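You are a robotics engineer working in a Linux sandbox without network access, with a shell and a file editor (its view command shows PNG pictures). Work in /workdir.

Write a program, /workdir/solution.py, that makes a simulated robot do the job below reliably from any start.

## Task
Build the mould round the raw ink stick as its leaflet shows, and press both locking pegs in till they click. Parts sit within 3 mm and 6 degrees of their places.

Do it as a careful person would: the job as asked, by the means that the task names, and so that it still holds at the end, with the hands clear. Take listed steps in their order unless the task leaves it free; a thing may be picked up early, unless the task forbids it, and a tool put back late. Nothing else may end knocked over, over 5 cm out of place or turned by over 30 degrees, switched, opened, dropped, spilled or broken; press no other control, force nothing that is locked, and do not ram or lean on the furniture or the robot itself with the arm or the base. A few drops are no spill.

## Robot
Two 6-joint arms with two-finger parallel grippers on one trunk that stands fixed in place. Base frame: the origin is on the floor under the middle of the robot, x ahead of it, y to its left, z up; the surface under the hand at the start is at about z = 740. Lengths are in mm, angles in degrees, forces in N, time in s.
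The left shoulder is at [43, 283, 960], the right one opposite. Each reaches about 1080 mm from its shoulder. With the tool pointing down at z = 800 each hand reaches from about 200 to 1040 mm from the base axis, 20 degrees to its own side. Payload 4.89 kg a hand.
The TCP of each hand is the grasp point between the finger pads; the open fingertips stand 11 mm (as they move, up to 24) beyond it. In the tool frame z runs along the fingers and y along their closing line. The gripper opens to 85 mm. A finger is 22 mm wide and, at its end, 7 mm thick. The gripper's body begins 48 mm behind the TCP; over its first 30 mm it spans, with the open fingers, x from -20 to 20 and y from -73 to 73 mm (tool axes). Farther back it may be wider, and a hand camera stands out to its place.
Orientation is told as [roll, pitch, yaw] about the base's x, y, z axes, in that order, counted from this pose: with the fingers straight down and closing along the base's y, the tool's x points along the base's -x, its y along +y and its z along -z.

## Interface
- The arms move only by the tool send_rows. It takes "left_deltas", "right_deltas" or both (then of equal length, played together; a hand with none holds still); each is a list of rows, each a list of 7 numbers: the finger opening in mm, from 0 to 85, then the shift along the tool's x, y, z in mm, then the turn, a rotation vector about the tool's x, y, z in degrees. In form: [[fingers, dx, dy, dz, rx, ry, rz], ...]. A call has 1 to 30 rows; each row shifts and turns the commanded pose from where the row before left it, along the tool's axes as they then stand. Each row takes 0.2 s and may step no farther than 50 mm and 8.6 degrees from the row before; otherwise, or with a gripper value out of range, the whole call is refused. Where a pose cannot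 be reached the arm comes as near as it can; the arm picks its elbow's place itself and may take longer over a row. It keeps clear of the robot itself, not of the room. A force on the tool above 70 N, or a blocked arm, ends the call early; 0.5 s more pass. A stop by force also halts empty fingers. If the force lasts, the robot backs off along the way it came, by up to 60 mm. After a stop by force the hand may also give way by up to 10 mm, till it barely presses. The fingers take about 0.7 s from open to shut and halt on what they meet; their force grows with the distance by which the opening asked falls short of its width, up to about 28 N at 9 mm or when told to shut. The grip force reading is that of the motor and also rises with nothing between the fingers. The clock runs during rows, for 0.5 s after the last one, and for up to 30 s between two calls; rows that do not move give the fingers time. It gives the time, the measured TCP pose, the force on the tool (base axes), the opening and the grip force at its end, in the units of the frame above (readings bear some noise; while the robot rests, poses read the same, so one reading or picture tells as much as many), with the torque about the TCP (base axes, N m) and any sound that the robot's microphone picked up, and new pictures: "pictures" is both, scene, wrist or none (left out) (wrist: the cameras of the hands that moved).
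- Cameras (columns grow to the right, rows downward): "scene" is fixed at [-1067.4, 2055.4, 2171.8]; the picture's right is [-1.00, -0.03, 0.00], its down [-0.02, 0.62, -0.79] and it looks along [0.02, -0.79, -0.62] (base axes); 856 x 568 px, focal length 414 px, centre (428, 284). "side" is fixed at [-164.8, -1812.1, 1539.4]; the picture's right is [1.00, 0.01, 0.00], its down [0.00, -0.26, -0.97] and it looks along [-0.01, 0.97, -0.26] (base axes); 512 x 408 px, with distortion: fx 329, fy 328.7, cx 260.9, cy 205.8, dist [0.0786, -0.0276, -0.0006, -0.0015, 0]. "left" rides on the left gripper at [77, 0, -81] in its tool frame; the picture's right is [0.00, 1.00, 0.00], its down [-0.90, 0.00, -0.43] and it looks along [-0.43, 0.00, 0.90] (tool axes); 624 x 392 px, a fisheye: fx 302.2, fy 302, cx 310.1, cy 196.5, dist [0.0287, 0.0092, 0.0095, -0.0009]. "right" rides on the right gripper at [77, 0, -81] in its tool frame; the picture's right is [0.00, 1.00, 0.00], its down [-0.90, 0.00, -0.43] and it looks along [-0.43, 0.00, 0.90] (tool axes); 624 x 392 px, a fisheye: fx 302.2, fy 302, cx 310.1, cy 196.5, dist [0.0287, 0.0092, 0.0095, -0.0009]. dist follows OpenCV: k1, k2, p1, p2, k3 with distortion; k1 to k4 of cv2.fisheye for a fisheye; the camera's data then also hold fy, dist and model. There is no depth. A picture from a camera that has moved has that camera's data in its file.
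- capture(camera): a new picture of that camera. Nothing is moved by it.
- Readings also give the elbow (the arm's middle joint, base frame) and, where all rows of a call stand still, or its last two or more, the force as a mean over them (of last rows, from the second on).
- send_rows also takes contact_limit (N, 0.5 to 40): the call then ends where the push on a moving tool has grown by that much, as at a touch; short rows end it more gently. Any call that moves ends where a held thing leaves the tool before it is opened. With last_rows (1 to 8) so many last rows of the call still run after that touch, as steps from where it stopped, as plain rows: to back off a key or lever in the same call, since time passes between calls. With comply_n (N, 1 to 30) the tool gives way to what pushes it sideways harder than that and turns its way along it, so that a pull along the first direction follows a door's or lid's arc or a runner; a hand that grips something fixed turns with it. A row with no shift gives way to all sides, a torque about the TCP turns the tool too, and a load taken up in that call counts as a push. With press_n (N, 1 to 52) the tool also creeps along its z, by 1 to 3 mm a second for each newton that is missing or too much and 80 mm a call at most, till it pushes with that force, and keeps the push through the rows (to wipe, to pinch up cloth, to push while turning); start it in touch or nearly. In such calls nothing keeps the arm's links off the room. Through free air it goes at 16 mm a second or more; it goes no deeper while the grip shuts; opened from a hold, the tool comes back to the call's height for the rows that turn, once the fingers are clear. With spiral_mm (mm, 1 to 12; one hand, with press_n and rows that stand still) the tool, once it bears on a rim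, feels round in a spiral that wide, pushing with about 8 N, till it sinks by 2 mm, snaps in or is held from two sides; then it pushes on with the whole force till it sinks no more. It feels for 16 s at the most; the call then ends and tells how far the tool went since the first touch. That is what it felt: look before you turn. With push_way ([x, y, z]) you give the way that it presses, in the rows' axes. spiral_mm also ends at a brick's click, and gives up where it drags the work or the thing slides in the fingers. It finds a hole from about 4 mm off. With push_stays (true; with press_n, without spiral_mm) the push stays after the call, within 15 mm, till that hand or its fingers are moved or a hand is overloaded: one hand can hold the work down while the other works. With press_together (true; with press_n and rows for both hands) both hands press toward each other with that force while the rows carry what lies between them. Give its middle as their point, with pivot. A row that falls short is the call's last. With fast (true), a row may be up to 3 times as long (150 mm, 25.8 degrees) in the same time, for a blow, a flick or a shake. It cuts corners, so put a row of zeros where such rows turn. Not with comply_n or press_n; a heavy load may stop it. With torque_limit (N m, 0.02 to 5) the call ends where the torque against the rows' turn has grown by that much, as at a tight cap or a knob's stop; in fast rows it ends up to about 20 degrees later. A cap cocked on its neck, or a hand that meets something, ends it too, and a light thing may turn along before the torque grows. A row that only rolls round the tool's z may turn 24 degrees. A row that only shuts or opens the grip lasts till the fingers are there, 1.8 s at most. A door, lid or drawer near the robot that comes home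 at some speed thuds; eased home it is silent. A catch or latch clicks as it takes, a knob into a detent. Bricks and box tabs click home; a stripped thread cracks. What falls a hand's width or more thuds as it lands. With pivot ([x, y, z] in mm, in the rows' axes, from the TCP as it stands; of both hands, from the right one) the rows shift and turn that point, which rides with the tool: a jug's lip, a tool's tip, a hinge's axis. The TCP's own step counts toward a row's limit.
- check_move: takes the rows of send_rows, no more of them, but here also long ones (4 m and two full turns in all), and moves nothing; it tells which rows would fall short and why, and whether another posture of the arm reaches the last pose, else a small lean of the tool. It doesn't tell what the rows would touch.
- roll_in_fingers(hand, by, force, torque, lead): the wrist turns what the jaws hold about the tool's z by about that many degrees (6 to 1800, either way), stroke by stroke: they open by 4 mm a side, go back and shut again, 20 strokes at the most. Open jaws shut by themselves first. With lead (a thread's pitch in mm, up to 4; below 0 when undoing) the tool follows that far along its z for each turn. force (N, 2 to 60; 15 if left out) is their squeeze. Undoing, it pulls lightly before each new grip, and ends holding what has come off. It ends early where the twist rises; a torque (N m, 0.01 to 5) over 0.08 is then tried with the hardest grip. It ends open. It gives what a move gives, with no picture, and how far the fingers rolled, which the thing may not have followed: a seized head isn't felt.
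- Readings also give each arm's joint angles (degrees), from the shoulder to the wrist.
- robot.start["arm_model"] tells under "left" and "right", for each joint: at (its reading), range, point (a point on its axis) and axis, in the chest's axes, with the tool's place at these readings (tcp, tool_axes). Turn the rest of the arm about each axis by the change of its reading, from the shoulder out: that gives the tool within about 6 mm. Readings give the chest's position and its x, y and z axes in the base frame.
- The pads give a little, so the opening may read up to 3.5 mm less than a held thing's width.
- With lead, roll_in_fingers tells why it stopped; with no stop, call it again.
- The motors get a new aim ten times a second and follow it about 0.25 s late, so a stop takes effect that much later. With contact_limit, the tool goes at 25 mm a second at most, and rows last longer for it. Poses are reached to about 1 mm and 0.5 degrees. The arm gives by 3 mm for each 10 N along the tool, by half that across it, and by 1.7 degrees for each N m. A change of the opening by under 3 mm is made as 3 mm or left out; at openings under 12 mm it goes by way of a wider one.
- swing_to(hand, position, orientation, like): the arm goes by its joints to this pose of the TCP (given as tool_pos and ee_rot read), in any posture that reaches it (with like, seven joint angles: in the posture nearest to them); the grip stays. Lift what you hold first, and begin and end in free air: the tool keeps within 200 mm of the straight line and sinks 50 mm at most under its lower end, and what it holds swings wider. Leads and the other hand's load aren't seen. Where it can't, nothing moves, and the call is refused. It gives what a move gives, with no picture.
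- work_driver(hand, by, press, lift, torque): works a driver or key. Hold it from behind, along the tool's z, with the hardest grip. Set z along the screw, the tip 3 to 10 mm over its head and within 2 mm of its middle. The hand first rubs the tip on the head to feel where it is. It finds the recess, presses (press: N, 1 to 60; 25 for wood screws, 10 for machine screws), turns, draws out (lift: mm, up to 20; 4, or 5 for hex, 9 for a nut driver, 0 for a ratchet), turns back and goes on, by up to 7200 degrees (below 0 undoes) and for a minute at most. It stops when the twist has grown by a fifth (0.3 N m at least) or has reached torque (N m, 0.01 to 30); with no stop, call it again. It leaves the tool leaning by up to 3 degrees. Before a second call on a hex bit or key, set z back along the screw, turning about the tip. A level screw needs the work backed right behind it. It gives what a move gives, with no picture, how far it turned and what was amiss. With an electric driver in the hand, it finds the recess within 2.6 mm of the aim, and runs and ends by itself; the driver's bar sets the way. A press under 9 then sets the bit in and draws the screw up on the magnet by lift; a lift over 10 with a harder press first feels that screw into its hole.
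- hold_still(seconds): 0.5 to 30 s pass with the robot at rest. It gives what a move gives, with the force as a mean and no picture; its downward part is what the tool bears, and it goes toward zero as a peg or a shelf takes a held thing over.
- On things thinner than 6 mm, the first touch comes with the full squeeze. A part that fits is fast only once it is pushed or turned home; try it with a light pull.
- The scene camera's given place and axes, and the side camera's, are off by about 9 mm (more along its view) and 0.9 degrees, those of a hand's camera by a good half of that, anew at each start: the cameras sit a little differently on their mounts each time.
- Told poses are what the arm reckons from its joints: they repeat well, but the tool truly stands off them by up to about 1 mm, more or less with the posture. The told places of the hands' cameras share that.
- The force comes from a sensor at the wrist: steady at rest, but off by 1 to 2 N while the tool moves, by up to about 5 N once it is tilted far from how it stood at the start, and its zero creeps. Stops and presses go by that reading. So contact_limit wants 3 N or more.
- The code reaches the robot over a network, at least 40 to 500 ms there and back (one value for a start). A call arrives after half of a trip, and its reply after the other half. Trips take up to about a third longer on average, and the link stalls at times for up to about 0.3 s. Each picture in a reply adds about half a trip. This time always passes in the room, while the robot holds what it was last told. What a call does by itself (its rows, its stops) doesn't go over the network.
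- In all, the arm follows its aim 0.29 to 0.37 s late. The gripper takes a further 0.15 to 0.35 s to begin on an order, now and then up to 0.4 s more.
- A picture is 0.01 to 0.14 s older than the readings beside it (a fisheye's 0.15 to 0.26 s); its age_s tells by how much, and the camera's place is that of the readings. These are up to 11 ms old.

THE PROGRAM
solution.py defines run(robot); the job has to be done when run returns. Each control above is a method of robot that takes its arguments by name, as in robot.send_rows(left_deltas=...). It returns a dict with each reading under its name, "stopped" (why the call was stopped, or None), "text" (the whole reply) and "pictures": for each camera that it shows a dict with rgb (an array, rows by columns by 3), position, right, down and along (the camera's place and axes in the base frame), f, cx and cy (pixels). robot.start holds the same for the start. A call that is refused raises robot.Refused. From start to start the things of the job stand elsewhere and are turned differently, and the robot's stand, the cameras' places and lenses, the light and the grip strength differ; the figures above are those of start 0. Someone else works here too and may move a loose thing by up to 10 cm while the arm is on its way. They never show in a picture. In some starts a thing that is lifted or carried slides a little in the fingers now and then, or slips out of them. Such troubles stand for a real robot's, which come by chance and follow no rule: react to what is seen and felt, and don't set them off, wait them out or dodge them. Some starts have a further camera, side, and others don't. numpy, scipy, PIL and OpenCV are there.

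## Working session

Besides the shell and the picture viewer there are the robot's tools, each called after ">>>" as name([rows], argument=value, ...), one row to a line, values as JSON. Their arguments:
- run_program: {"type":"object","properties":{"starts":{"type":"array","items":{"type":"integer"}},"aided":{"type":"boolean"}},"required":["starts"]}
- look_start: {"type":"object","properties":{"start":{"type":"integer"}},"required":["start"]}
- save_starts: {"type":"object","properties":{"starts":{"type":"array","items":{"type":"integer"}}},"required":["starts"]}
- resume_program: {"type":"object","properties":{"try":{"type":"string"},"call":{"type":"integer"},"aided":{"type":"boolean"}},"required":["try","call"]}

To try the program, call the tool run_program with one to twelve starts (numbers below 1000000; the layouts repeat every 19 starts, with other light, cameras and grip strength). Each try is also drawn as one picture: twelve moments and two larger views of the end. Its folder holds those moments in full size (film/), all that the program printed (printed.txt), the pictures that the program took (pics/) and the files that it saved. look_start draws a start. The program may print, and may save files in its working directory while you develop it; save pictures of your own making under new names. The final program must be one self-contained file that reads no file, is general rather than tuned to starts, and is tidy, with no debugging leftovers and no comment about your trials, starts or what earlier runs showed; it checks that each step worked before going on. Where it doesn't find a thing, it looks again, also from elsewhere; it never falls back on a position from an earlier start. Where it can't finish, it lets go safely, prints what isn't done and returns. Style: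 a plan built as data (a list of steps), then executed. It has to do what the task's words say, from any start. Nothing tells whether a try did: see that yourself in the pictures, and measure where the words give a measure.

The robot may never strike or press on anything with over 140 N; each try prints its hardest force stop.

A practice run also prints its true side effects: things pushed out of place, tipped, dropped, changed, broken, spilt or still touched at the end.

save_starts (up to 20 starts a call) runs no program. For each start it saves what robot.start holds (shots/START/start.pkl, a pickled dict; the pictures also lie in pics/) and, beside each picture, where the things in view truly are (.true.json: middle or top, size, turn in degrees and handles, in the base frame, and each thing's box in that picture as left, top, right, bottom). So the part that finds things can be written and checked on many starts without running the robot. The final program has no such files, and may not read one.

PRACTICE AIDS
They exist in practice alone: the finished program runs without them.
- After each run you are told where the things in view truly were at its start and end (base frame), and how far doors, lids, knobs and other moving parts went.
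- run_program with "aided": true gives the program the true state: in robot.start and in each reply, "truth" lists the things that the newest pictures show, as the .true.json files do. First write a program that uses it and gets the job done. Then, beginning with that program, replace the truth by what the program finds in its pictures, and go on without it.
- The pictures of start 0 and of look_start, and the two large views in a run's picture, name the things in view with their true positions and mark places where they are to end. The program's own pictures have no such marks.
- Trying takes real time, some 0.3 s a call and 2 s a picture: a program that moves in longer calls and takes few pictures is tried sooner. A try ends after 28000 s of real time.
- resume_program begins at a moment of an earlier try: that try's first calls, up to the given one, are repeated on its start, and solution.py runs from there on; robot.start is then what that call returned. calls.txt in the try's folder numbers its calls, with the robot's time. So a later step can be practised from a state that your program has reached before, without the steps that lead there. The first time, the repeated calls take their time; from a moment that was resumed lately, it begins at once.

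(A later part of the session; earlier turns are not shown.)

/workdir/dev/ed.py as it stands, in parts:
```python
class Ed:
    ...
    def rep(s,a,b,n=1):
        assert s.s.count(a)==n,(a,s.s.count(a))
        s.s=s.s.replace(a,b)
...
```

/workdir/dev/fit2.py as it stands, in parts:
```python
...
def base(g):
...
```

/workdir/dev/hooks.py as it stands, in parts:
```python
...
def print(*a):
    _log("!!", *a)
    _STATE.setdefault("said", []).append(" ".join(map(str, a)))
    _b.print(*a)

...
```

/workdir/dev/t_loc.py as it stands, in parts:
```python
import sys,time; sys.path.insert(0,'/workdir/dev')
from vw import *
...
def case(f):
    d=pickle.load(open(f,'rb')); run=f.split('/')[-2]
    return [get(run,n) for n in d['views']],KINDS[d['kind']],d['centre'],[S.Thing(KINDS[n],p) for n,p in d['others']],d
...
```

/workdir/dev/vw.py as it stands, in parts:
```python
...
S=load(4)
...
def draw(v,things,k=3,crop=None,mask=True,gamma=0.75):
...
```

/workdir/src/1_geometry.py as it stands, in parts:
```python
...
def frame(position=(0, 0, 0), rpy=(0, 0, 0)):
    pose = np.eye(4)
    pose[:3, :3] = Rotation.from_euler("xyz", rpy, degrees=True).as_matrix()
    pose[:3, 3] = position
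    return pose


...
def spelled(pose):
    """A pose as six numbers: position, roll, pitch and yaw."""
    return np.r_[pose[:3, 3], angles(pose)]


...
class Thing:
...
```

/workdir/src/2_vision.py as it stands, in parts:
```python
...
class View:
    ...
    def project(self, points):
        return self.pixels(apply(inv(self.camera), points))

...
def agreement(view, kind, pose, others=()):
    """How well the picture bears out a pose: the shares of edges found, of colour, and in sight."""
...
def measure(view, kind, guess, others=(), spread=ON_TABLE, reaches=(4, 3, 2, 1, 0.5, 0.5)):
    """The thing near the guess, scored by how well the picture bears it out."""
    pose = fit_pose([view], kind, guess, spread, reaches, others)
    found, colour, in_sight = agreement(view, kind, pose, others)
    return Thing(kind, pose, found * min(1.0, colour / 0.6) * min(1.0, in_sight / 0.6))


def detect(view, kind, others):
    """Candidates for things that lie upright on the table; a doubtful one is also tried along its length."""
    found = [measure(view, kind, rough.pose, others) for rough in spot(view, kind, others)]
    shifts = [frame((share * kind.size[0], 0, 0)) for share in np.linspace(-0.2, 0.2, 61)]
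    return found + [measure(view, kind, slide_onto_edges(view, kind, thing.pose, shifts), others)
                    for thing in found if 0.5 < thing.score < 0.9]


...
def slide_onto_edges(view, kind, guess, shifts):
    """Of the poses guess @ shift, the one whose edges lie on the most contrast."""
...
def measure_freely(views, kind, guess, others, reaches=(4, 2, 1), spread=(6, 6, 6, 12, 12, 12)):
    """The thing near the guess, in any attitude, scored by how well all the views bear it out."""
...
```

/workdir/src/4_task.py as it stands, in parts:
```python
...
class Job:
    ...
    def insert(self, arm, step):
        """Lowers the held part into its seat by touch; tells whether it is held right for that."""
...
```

```bash
tail -n +5 /tmp/bash_jobs.1000/f7adb40b096d/stdout; tail -3 /tmp/bash_jobs.1000/f7adb40b096d/stderr
```

```text
669 1058
669 1058
known old good 1314 off 18 far 21 unlisted 20 time 0.92
known new good 1373 off 8 far 24 unlisted 20 time 0.97
fresh old good 1385 off 63 far 19 unlisted 21 time 0.92
fresh new good 1466 off 16 far 22 unlisted 21 time 0.97
('046_start36', 101, 0) NEW BAD [('yoke', (0.63), [980.0, 183.0], (295.7))] GONE []
('046_start36', 101, 1) NEW BAD [('yoke', (0.63), [980.0, 183.0], (295.7))] GONE []
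('046_start416', 62, 1) NEW BAD [('side cheek', (0.68), [803.0, -344.0], (17.5))] GONE []
('053_start602', 39, 1) NEW BAD [('side cheek', (0.63), [811.0, -192.0], (18.0))] GONE []
('053_start602', 58, 0) NEW BAD [('yoke', (0.63), [888.0, -191.0], (507.6))] GONE []
('053_start602', 58, 1) NEW BAD [('yoke', (0.63), [888.0, -191.0], (507.6))] GONE []
('053_start605', 62, 0) NEW BAD [('side cheek', (0.74), [729.0, 524.0], (623.8))] GONE []
('053_start605', 62, 1) NEW BAD [('side cheek', (0.74), [729.0, 524.0], (623.8))] GONE []
('053_start605', 100, 0) NEW BAD [('yoke', (0.6), [952.0, -464.0], (514.9))] GONE []
('053_start605', 100, 1) NEW BAD [('yoke', (0.6), [952.0, -464.0], (514.9))] GONE []
('054_start610', 83, 0) NEW BAD [('ink stick', (0.76), [446.0, -26.0], (321.7))] GONE []
('054_start610', 83, 1) NEW BAD [('ink stick', (0.76), [446.0, -26.0], (321.7))] GONE []
('054_start610', 151, 0) NEW BAD [('yoke', (0.62), [955.0, -303.0], (437.9))] GONE []
('054_start610', 151, 1) NEW BAD [('yoke', (0.62), [955.0, -303.0], (437.9))] GONE []
```

```bash
cd /workdir; python3 - <<'EOF'
import sys; sys.path.insert(0,'/workdir/dev')
from ed import Ed
with Ed('src/2_vision.py') as rep:
    rep('''    return found + [measure(view, kind, slide_onto_edges(view, kind, thing.pose, shifts), others)
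                    for thing in found if 0.5 < thing.score < 0.9]
''','''    slid = [measure(view, kind, slide_onto_edges(view, kind, thing.pose, shifts), others)
            for thing in found if 0.5 < thing.score < 0.85]
    return found + [thing for thing in slid if thing.score > 0.85]
''')
EOF
ls runs/054_start605/loc073*; cat > dev/t_605.py <<'EOF'
import sys; sys.path.insert(0,'/workdir/dev')
from t_loc import *
f=glob.glob('/workdir/runs/054_start605/loc073_sid*')[0]
views,kind,centre,others,d=case(f); base=views[0].meta['base']; seat=base@S.frame((0,-20.9,14))
for name,p in(('seat',seat),('wrong',d['found'][1])):
    t=S.measure_freely(views,kind,p,others,(1.5,.8,.5),(.3,.3,.3,.2,.2,.3))
    print(name,round(t.score,2),S.spelled(t.pose).round(1),[np.round(S.agreement(v,kind,t.pose,others),2).tolist() for v in views])
ims=[]
for v in views:
    im=draw(v,[(S.Thing(kind,seat),(0,255,0)),(S.Thing(kind,d['found'][1]),(0,0,255))],k=2,mask=False); c=v.project(seat[:3,3])*2
    ims.append(cv2.warpAffine(im,np.array([[1,0,210-c[0]],[0,1,190-c[1]]]),(420,380)))
ims.append(ims[0]*0); cv2.imwrite('view/v.png',np.vstack([np.hstack(ims[:3]),np.hstack(ims[3:])]))
EOF
python3 dev/t_605.py; echo; grep -h -B1 "  located" runs/0[1-5]*/log.txt | grep -A1 "  reviewed" | grep located | awk '{print $2,$3,$4}' | cut -d@ -f1 | sort | awk '{printf "%s; ",$0}' | cut -c1-3000
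```

```text
runs/054_start605/loc073_ink16.pkl
runs/054_start605/loc073_sid16.pkl
seat 0.56 [ 718.1 -100.   773.6    0.    -0.    90. ] [[0.76, 0.45, 0.64], [0.97, 0.8, 0.6], [0.99, 0.0, 0.61], [1.0, 0.02, 0.49], [0.95, 0.79, 0.89]]
wrong 0.65 [ 7.229e+02 -9.940e+01  7.777e+02  2.340e+01  4.000e-01 -8.980e+01] [[0.76, 0.77, 0.93], [0.71, 0.81, 0.61], [0.82, 0.34, 0.74], [0.86, 0.38, 0.55], [0.73, 0.78, 0.91]]

carved die:0.00; carved die:0.00; carved die:0.00; carved die:0.59; end block:0.28; end block:0.37; end block:0.43; end block:0.45; end block:0.56; end block:0.57; end block:0.57; end block:0.59; end block:0.59; end block:0.61; end block:0.62; end block:0.63; end block:0.63; end block:0.63; end block:0.64; end block:0.64; end block:0.65; end block:0.66; end block:0.66; end block:0.67; end block:0.67; end block:0.70; end block:0.70; ink stick:0.64; ink stick:0.66; ink stick:0.77; locking peg:0.30; locking peg:0.31; locking peg:0.35; locking peg:0.36; pressing block:0.20; pressing block:0.25; pressing block:0.32; pressing block:0.36; pressing block:0.47; pressing block:0.62; side cheek:0.51; side cheek:0.54; side cheek:0.55; side cheek:0.55; side cheek:0.56; side cheek:0.56; side cheek:0.58; side cheek:0.58; side cheek:0.58; side cheek:0.59; side cheek:0.59; side cheek:0.60; side cheek:0.60; side cheek:0.60; side cheek:0.61; side cheek:0.65; side cheek:0.65; side cheek:0.67; side cheek:0.71; side cheek:0.75; side cheek:0.76; yoke:0.54; 
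```

View /workdir/view/v.png

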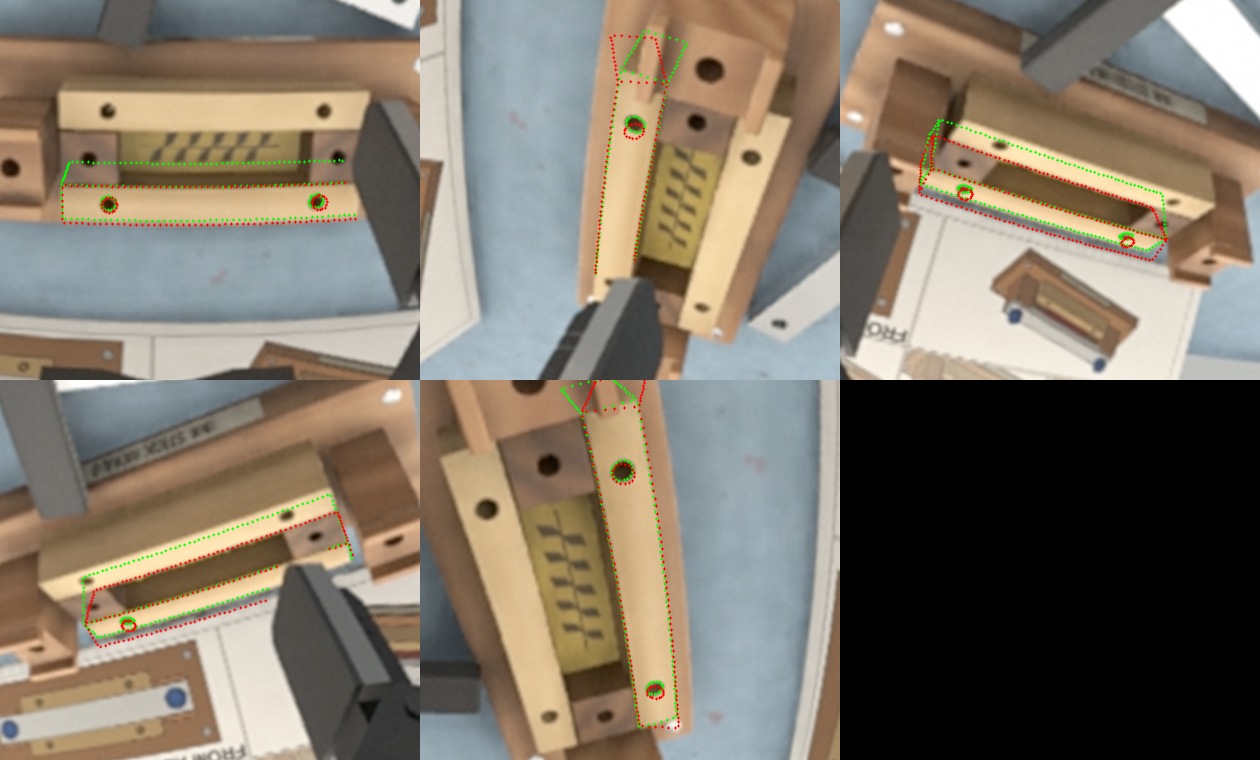

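```bash
cd /workdir && wc -l src/*.py && cat build.sh && cat src/1_geometry.py
```

```text
  374 src/1_geometry.py
  484 src/2_vision.py
  188 src/3_arm.py
  692 src/4_task.py
 1738 total
#!/bin/bash
# build.sh [final | drop_rate [max_drops]]
cd /workdir
cat src/[0-9]_*.py > solution.py
if [ "$1" != final ]; then sed -e "s/@SAB@/${1:-0}/" -e "s/@MAXD@/${2:-8}/" dev/hooks.py >> solution.py; fi
python3 -c "import solution" && rm -rf __pycache__ && wc -l solution.py
"""Builds the ink stick mould in the order of its leaflet and locks it with the two pegs.

Each hand camera is first calibrated on the mould's base. Every part is then found by its colour,
measured by fitting its edges, measured again in the fingers, and lowered into its seat by touch.
Lengths are in mm, angles in degrees. A pose is a 4 x 4 matrix. A hand's frame has its origin at
the TCP, z from the fingers to the wrist, y along the closing line and the camera towards -x.
"""
import itertools
from contextlib import suppress
from dataclasses import dataclass
from functools import lru_cache

import cv2
import numpy as np
from numpy.linalg import inv, norm
from scipy.ndimage import maximum_filter1d
from scipy.optimize import least_squares
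from scipy.spatial import ConvexHull
from scipy.spatial.distance import cdist
from scipy.spatial.transform import Rotation

TABLE = 740.0


class Setback(Exception):
    """A move or a check failed; the step may be tried again."""


class Impasse(Setback):
    """A setback that trying again is not likely to mend."""


def best(choices):
    """Of (merit, choice) pairs, the choice with the most merit; None if there is none."""
    return max(choices, key=lambda pair: pair[0], default=(0, None))[1]


# ---------------------------------------------------------------- geometry

def frame(position=(0, 0, 0), rpy=(0, 0, 0)):
    pose = np.eye(4)
    pose[:3, :3] = Rotation.from_euler("xyz", rpy, degrees=True).as_matrix()
    pose[:3, 3] = position
    return pose


def angles(pose):
    """Roll, pitch and yaw of a pose."""
    m = pose[:3, :3]
    return np.degrees([np.arctan2(m[2, 1], m[2, 2]), np.arctan2(-m[2, 0], np.hypot(m[2, 1], m[2, 2])),
                       np.arctan2(m[1, 0], m[0, 0])])


def spelled(pose):
    """A pose as six numbers: position, roll, pitch and yaw."""
    return np.r_[pose[:3, 3], angles(pose)]


def posed(numbers):
    return frame(numbers[:3], numbers[3:])


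def turn_of(pose):
    return Rotation.from_matrix(pose[:3, :3]).as_rotvec(degrees=True)


def apply(pose, points):
    return np.asarray(points, float) @ pose[:3, :3].T + pose[:3, 3]


def raised(pose, height):
    return frame((0, 0, height)) @ pose


def apart(a, b):
    return norm(a[:3, 3] - b[:3, 3])


def moved(pose, shift):
    return frame(shift) @ pose


def askew(a, b):
    return norm(turn_of(a @ inv(b)))


def tilt(pose):
    return np.degrees(np.arccos(np.clip(pose[2, 2], -1, 1)))


def box(size, centre=(0, 0, 0)):
    return np.array(list(itertools.product((-0.5, 0.5), repeat=3))) * size + centre


def rounded_box(size, radius):
    arc = [(np.cos(a), np.sin(a), 0) for a in np.radians((0, 30, 60))]
    ways = [np.roll(way, axis) for way in arc for axis in range(3)]
    return np.vstack([box(np.array(size) - 2 * radius * (1 - way)) for way in ways])


def turned_solid(profile):
    """Corners of a body of revolution about x, from its (x, radius) pairs."""
    around = np.radians(np.arange(0, 360, 15))
    return np.array([(x, r * np.cos(a), r * np.sin(a)) for x, r in profile for a in around])


def box_skin(size, centre, pitch):
    """Points that cover the faces of a box."""
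    axes = [np.linspace(-0.5, 0.5, max(2, int(np.ceil(s / pitch)) + 1)) for s in size]
    grid = np.stack(np.meshgrid(*axes), -1).reshape(-1, 3)
    return grid[np.abs(grid).max(1) > 0.499] * size + centre


class Shape:
    """Convex solids and flat circles, with points along their edges to be sought in pictures."""

    def __init__(self, solids, circles=(), pitch=2.5):
        self.corners = np.vstack(solids)
        self.radius = norm(self.corners, axis=1).max()
        self.planes, rows = [], []
        for corners in solids:
            hull = ConvexHull(corners)
            self.planes.append(np.unique(hull.equations.round(5), axis=0))
            normals = hull.equations[:, :3]
            for face, neighbours in enumerate(hull.neighbors):
                for opposite, other in enumerate(neighbours):
                    if other > face and normals[face] @ normals[other] < 0.9999:
                        a, b = corners[np.delete(hull.simplices[face], opposite)]
                        count = max(1, round(norm(b - a) / pitch))
                        rows += [np.r_[a + (b - a) * (i + 0.5) / count, (b - a) / norm(b - a),
                                       normals[face], normals[other]] for i in range(count)]
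        for x, y, z, radius in circles:
            up = np.sign(z) or 1.0
            for a in np.linspace(0, 2 * np.pi, 16, endpoint=False):
                c, s = np.cos(a), np.sin(a)
                rows.append([x + radius * c, y + radius * s, z, -s, c, 0, 0, 0, up, 0, 0, up])
        self.points, self.tangents, self.normals_a, self.normals_b = np.split(np.array(rows), 4, axis=1)
        agree = (self.normals_a * self.normals_b).sum(1)
        self.sharp = (agree < 0.3) | (agree > 0.9999)

    def distance(self, points):
        """How far points lie outside the shape at least (all in the shape's frame)."""
        return np.min([(points @ planes[:, :3].T + planes[:, 3]).max(1) for planes in self.planes], axis=0)

    def hides(self, points, eye):
        """Which points the shape hides from the eye (all in the shape's frame)."""
        way = eye - points
        way /= norm(way, axis=1, keepdims=True)
        hidden = np.zeros(len(points), bool)
        for planes in self.planes:
            slope = way @ planes[:, :3].T + 1e-9
            crossing = -(points @ planes[:, :3].T + planes[:, 3]) / slope
            enter = np.where(slope < 0, crossing, 0).max(1).clip(0)
            leave = np.where(slope > 0, crossing, np.inf).min(1)
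            hidden |= leave > enter + 1.5
        return hidden

    def outline(self, eye):
        """Indices of the edge points that show as edges from the eye (in the shape's frame)."""
        way = eye - self.points
        way /= norm(way, axis=1, keepdims=True)
        a, b = (way * self.normals_a).sum(1), (way * self.normals_b).sum(1)
        front, back = np.maximum(a, b), np.minimum(a, b)
        index = np.nonzero(np.where(self.sharp, front > 0.15, (front > 0) & (back <= 0)))[0]
        return index[~self.hides(self.points[index], eye)]


# ---------------------------------------------------------------- the things

@dataclass(eq=False)
class Kind:
    """A sort of thing. Its frame lies in its middle, with x along it and z up."""
    name: str
    size: tuple
    colour: str
    shape: Shape
    count: int = 1
    bite: float = 9.0    # how far the fingertips reach down its sides
    turns: tuple = (0, 180)    # turns about z that leave it the same
    rolls: tuple = (0, 180)    # turns about x that leave it the same
    bulk: tuple = (0, 0, 0)    # the middle of its thickest part
    faintness: float = 1.03    # how much worse its edges show in its seat than in the open

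    @property
    def symmetries(self):
        return [frame(rpy=(roll, 0, turn)) for roll in self.rolls for turn in self.turns]

    def half_height(self, attitude):
        return np.abs(attitude[2, :3]) @ self.size / 2


def drilled(name, size, colour, holes, radius, **more):
    circles = [(x, 0, side * size[2] / 2, radius) for x in holes for side in (-1, 1)]
    return Kind(name, size, colour, Shape([box(size)], circles), **more)


SIDES = (-1, 1)
POST_AT, POST_TOP, PLATE = 83.0, 43.0, (223.4, 89.3, 20.0)

# The base's frame lies in the middle of the plate's upper face.
BASE = Kind("base", PLATE, "copper", Shape(
    [box(PLATE, (0, 0, -10))]
    + [box((25.7, 37.3, POST_TOP), (s * POST_AT, 0, POST_TOP / 2)) for s in SIDES]
    + [box((25.7, 4.85, 7), (s * POST_AT, t * 16.25, 46.4)) for s in SIDES for t in SIDES],
    [(s * POST_AT, 0, POST_TOP, 4.2) for s in SIDES]
    + [(s * 102, t * 33.95, 1.0, 3.8) for s in SIDES for t in SIDES], pitch=3.5))
DIE = Kind("carved die", (80, 24, 12), "yellow", Shape([box((79.8, 23.9, 12))]), rolls=(0,))
END = drilled("end block", (24, 24, 28), "brown", (0,), 3.35, count=2, turns=(0, 90, 180, 270), faintness=1.15)
CHEEK = drilled("side cheek", (130, 16, 28), "pale", (-45, 45), 3.25, count=2, bite=12.0)
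INK = Kind("ink stick", (77, 22, 12), "black", Shape([rounded_box((76.8, 21.6, 12), 2.3)]), bite=6.5, faintness=1.35)
RED = Kind("pressing block", (80, 24, 18), "red", Shape([rounded_box((79.9, 23.8, 18), 1.5)]), bite=11.0)
YOKE = drilled("yoke", (192, 26, 12), "white", (-POST_AT, POST_AT), 4.5)
HOLDER = drilled("peg holder", (100, 44, 32), "pale", (-26, 26), 4.4)
PEG = Kind("locking peg", (44, 19, 19), "blue", Shape(
    [turned_solid([(-22, 7), (-19, 9.5), (-5, 9.5), (-4, 8.5)]),
     turned_solid([(-4, 3.8), (20, 3.8), (22, 2.3)])], pitch=1.5),
    count=2, turns=(0,), rolls=tuple(range(0, 360, 15)), bulk=(-12, 0, 0))
# Things that are only kept clear of. The leaflet's frame lies in the middle of its foot.
PINS = Kind("pins", PLATE, "yellow", Shape(
    [box((5, 5, height), (s * u, v, height / 2)) for s in SIDES
     for u, v, height in ((25, 0, 7), (52.8, 0, 16.4), (45, 20.7, 16.4), (45, -20.7, 16.4))]))
LEAFLET = Kind("leaflet", (420, 12, 0), "white", Shape(
    [np.array([(s * 216, y, z) for s in SIDES for y, z in ((10, 0), (-190, 275), (-290, 0))])], pitch=50), count=3)
LOOSE_KINDS = (HOLDER, DIE, END, CHEEK, INK, RED, YOKE, PEG)
# The ways in which a thing can rest: upright, upside down, on its sides and on its ends.
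ATTITUDES = [frame(rpy=rpy) for rpy in ((0, 0, 0), (180, 0, 0), (90, 0, 0), (-90, 0, 0), (0, 90, 0), (0, -90, 0))]


@dataclass(eq=False)
class Thing:
    kind: Kind
    pose: np.ndarray
    score: float = 1.0

    def distance(self, points):
        return self.kind.shape.distance(apply(inv(self.pose), points))

    @property
    def top(self):
        return apply(self.pose, self.kind.shape.corners)[:, 2].max()

    def is_at(self, other):
        return self.kind is other.kind and apart(self.pose, other.pose) < 8

    def gap(self, other):
        """The room between two things; below 0 if they run into each other."""
        return min(a.distance(apply(b.pose, np.vstack([b.kind.shape.points, b.kind.shape.points / 2]))).min()
                   for a, b in ((self, other), (other, self)))


def clearance(things, points, enough=40.0, floor=TABLE):
    """The least distance from the points to the table and the things, up to what is enough."""
    room = min(enough, points[:, 2].min() - floor)
    for thing in things:
        near = norm(points - thing.pose[:3, 3], axis=1) < thing.kind.shape.radius + enough
        if near.any():
            room = min(room, thing.distance(points[near]).min())
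    return room


# ---------------------------------------------------------------- the gripper

OPEN, SHUT = 85.0, 0.0
STEEPEST = 70.0    # how far the hand may lean


def leaning_cost(hand):
    return (tilt(hand) / 25) ** 3


def tip_length(opening):
    """How far the fingertips stand beyond the TCP; they swing on links of 57.5 mm."""
    return np.sqrt(57.5 ** 2 - (opening / 2 - 5.7) ** 2) - 33.4


def finger_boxes(opening):
    """(size, centre) of boxes round the pads, knuckles and links, in the hand's frame."""
    half, tip = opening / 2, -tip_length(opening)
    spans = [(22, half, half + 7.5, tip, tip + 38), (22, half + 4, half + 14.5, tip + 5, tip + 38),
             (33, half + 4, half + 16, tip + 33, tip + 45), (30, half + 1, half + 31, tip + 40, tip + 58),
             (40, min(half, 8), max(half + 31, 60), tip + 52, 55)]
    return [((width, outer - inner, top - foot), (0, side * (inner + outer) / 2, (foot + top) / 2))
            for width, inner, outer, foot, top in spans for side in SIDES]


@lru_cache(maxsize=64)
def gripper_skin(opening):
    """Points that cover the fingers, the gripper's body and the camera, in the hand's frame."""
    body = [((42, 140, 30), (0, 0, 63)), ((78, 130, 30), (0, 0, 93)), ((84, 84, 100), (0, 0, 158)),
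            ((64, 70, 56), (-74, 0, 92))]
    return np.vstack([box_skin(size, centre, 5) for size, centre in finger_boxes(opening)]
                     + [box_skin(size, centre, 12) for size, centre in body])


@dataclass(eq=False)
class Grasp:
    pose: np.ndarray    # of the hand, in the thing's frame
    width: float
    cost: float
    moves: float    # how often a part taken like this has to be laid down before it can go to its seat
    rests: tuple = ()    # the attitudes in which it can be laid down


def side_grasps(kind, size, core, middle=(0, 0, 0)):
    """Grasps across a part's size, straight and slanting, with what they cost in firmness.

    The pads have to lie on the core, a box round middle.
    """
    pad = box_skin((20, 0, 36), (0, 0, 19), 2)
    ways = [side * axis for axis in np.eye(3) for side in SIDES]
    for y, z in itertools.permutations(ways, 2):
        width = np.abs(y) @ size
        if y @ z or width > OPEN - 5:
            continue
        face = np.eye(4)
        face[:3, :3], face[:3, 3] = np.column_stack([np.cross(y, z), y, z]), middle * (y == 0)
        length, _, height = np.abs(face[:3, :3].T) @ core
        seats = kind is not PEG and any(askew(turn, face) < 1 for turn in kind.symmetries)
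        shifts = {side * s for s in (0, 4, 7, 12, *range(16, 97, 8)) if s <= max(7, length / 2 - 4) for side in SIDES}
        for shift, bite, slant in itertools.product(shifts, {4.5, 6.5, 9, 12, kind.bite}, (0, -25, 25, -45, 45)):
            tips = frame((shift, 0, height / 2 - bite), (0, slant, 0))
            area = 4.0 * (np.abs(apply(tips, pad)[:, ::2]) <= (length / 2, height / 2)).all(1).sum()
            if area >= min(85, 0.9 * length * height):
                direct = seats and slant == 0 and bite <= kind.bite and abs(shift) <= max(4, min(length / 2 - 12, 56))
                cost = 3 * (kind.bite - bite) + abs(shift) / 4 if direct else max(0, 300 - area) / 12 + abs(shift) / 12
                yield Grasp(face @ tips @ frame((0, 0, tip_length(width))), width, cost + 10 * (width > 70),
                            0 if direct else np.inf)


@lru_cache(maxsize=None)
def grasps(kind):
    """All ways to take a part, and for each attitude how often it has to be laid down on the way to its seat."""
    if kind is PEG:
        head = frame((-12.5, 0, 0), (0, 45, 180)) @ frame((-3.5, 0, tip_length(19) - 3.5))
        found = [*(Grasp(attitude @ head, 19, 0, 0) for attitude in ATTITUDES[:4]),
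                 *side_grasps(kind, kind.size, (14, 5, 5), kind.bulk),
                 *side_grasps(kind, (OPEN, 7.6, 7.6), (12, 5, 5), (12, 0, 0))]
    else:
        found = list(side_grasps(kind, kind.size, kind.size))
    attitudes = range(4 if kind is PEG else 6)
    for grasp in found:
        skin = apply(grasp.pose, gripper_skin(grasp.width))
        grasp.rests = [k for k in attitudes if tilt(ATTITUDES[k] @ grasp.pose) < STEEPEST
                       and (skin @ ATTITUDES[k][2, :3]).min() > 1.5 - kind.half_height(ATTITUDES[k])]
    for _ in range(3):
        to_go = {k: min((grasp.moves for grasp in found if k in grasp.rests), default=np.inf) for k in attitudes}
        for grasp in found:
            grasp.moves = min([grasp.moves] + [1 + to_go[k] for k in grasp.rests])
    for grasp in found:
        grasp.cost += min((leaning_cost(ATTITUDES[k] @ grasp.pose) for k in grasp.rests if to_go[k] < grasp.moves),
                          default=0)
    return found, to_go


def ways_to_lay(kind, grasp, span):
    """Ways to lay down a part that is held like this: the regrasps left, its pose at rest, and the hand's pose.

    To spare the hand a steep lean, a block may be set on an edge from which it tips onto its face.
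    """
    ways = []
    for k, to_go in grasps(kind)[1].items():
        height = kind.half_height(ATTITUDES[k])
        resting = raised(ATTITUDES[k], height)
        hand = resting @ grasp
        towards_wrist = frame(rpy=(0, 0, 90 * round(np.degrees(np.arctan2(hand[1, 2], hand[0, 2])) / 90)))
        half_width = np.abs(towards_wrist[:3, 0] @ resting[:3, :3]) @ kind.size / 2
        edge = towards_wrist @ frame((-half_width, 0, 0))
        for tip in (0,) if kind is PEG or abs(hand[2, 1]) > 0.3 else (0, 15, 30):
            on_edge = edge @ frame(rpy=(0, -tip, 0)) @ inv(edge)
            settles = tip < np.degrees(np.arctan2(half_width, height)) - 20 and (on_edge @ resting)[2, 3] < height + 12
            if ((settles or not tip) and tilt(on_edge @ hand) < STEEPEST + 5
                    and apply(on_edge @ hand, gripper_skin(span))[:, 2].min() > -3):
                ways.append((to_go, leaning_cost(on_edge @ hand) + tip / 8, resting, on_edge @ hand))
    return [(to_go, resting, hand) for to_go, _, resting, hand in sorted(ways, key=lambda way: way[:2])]
```

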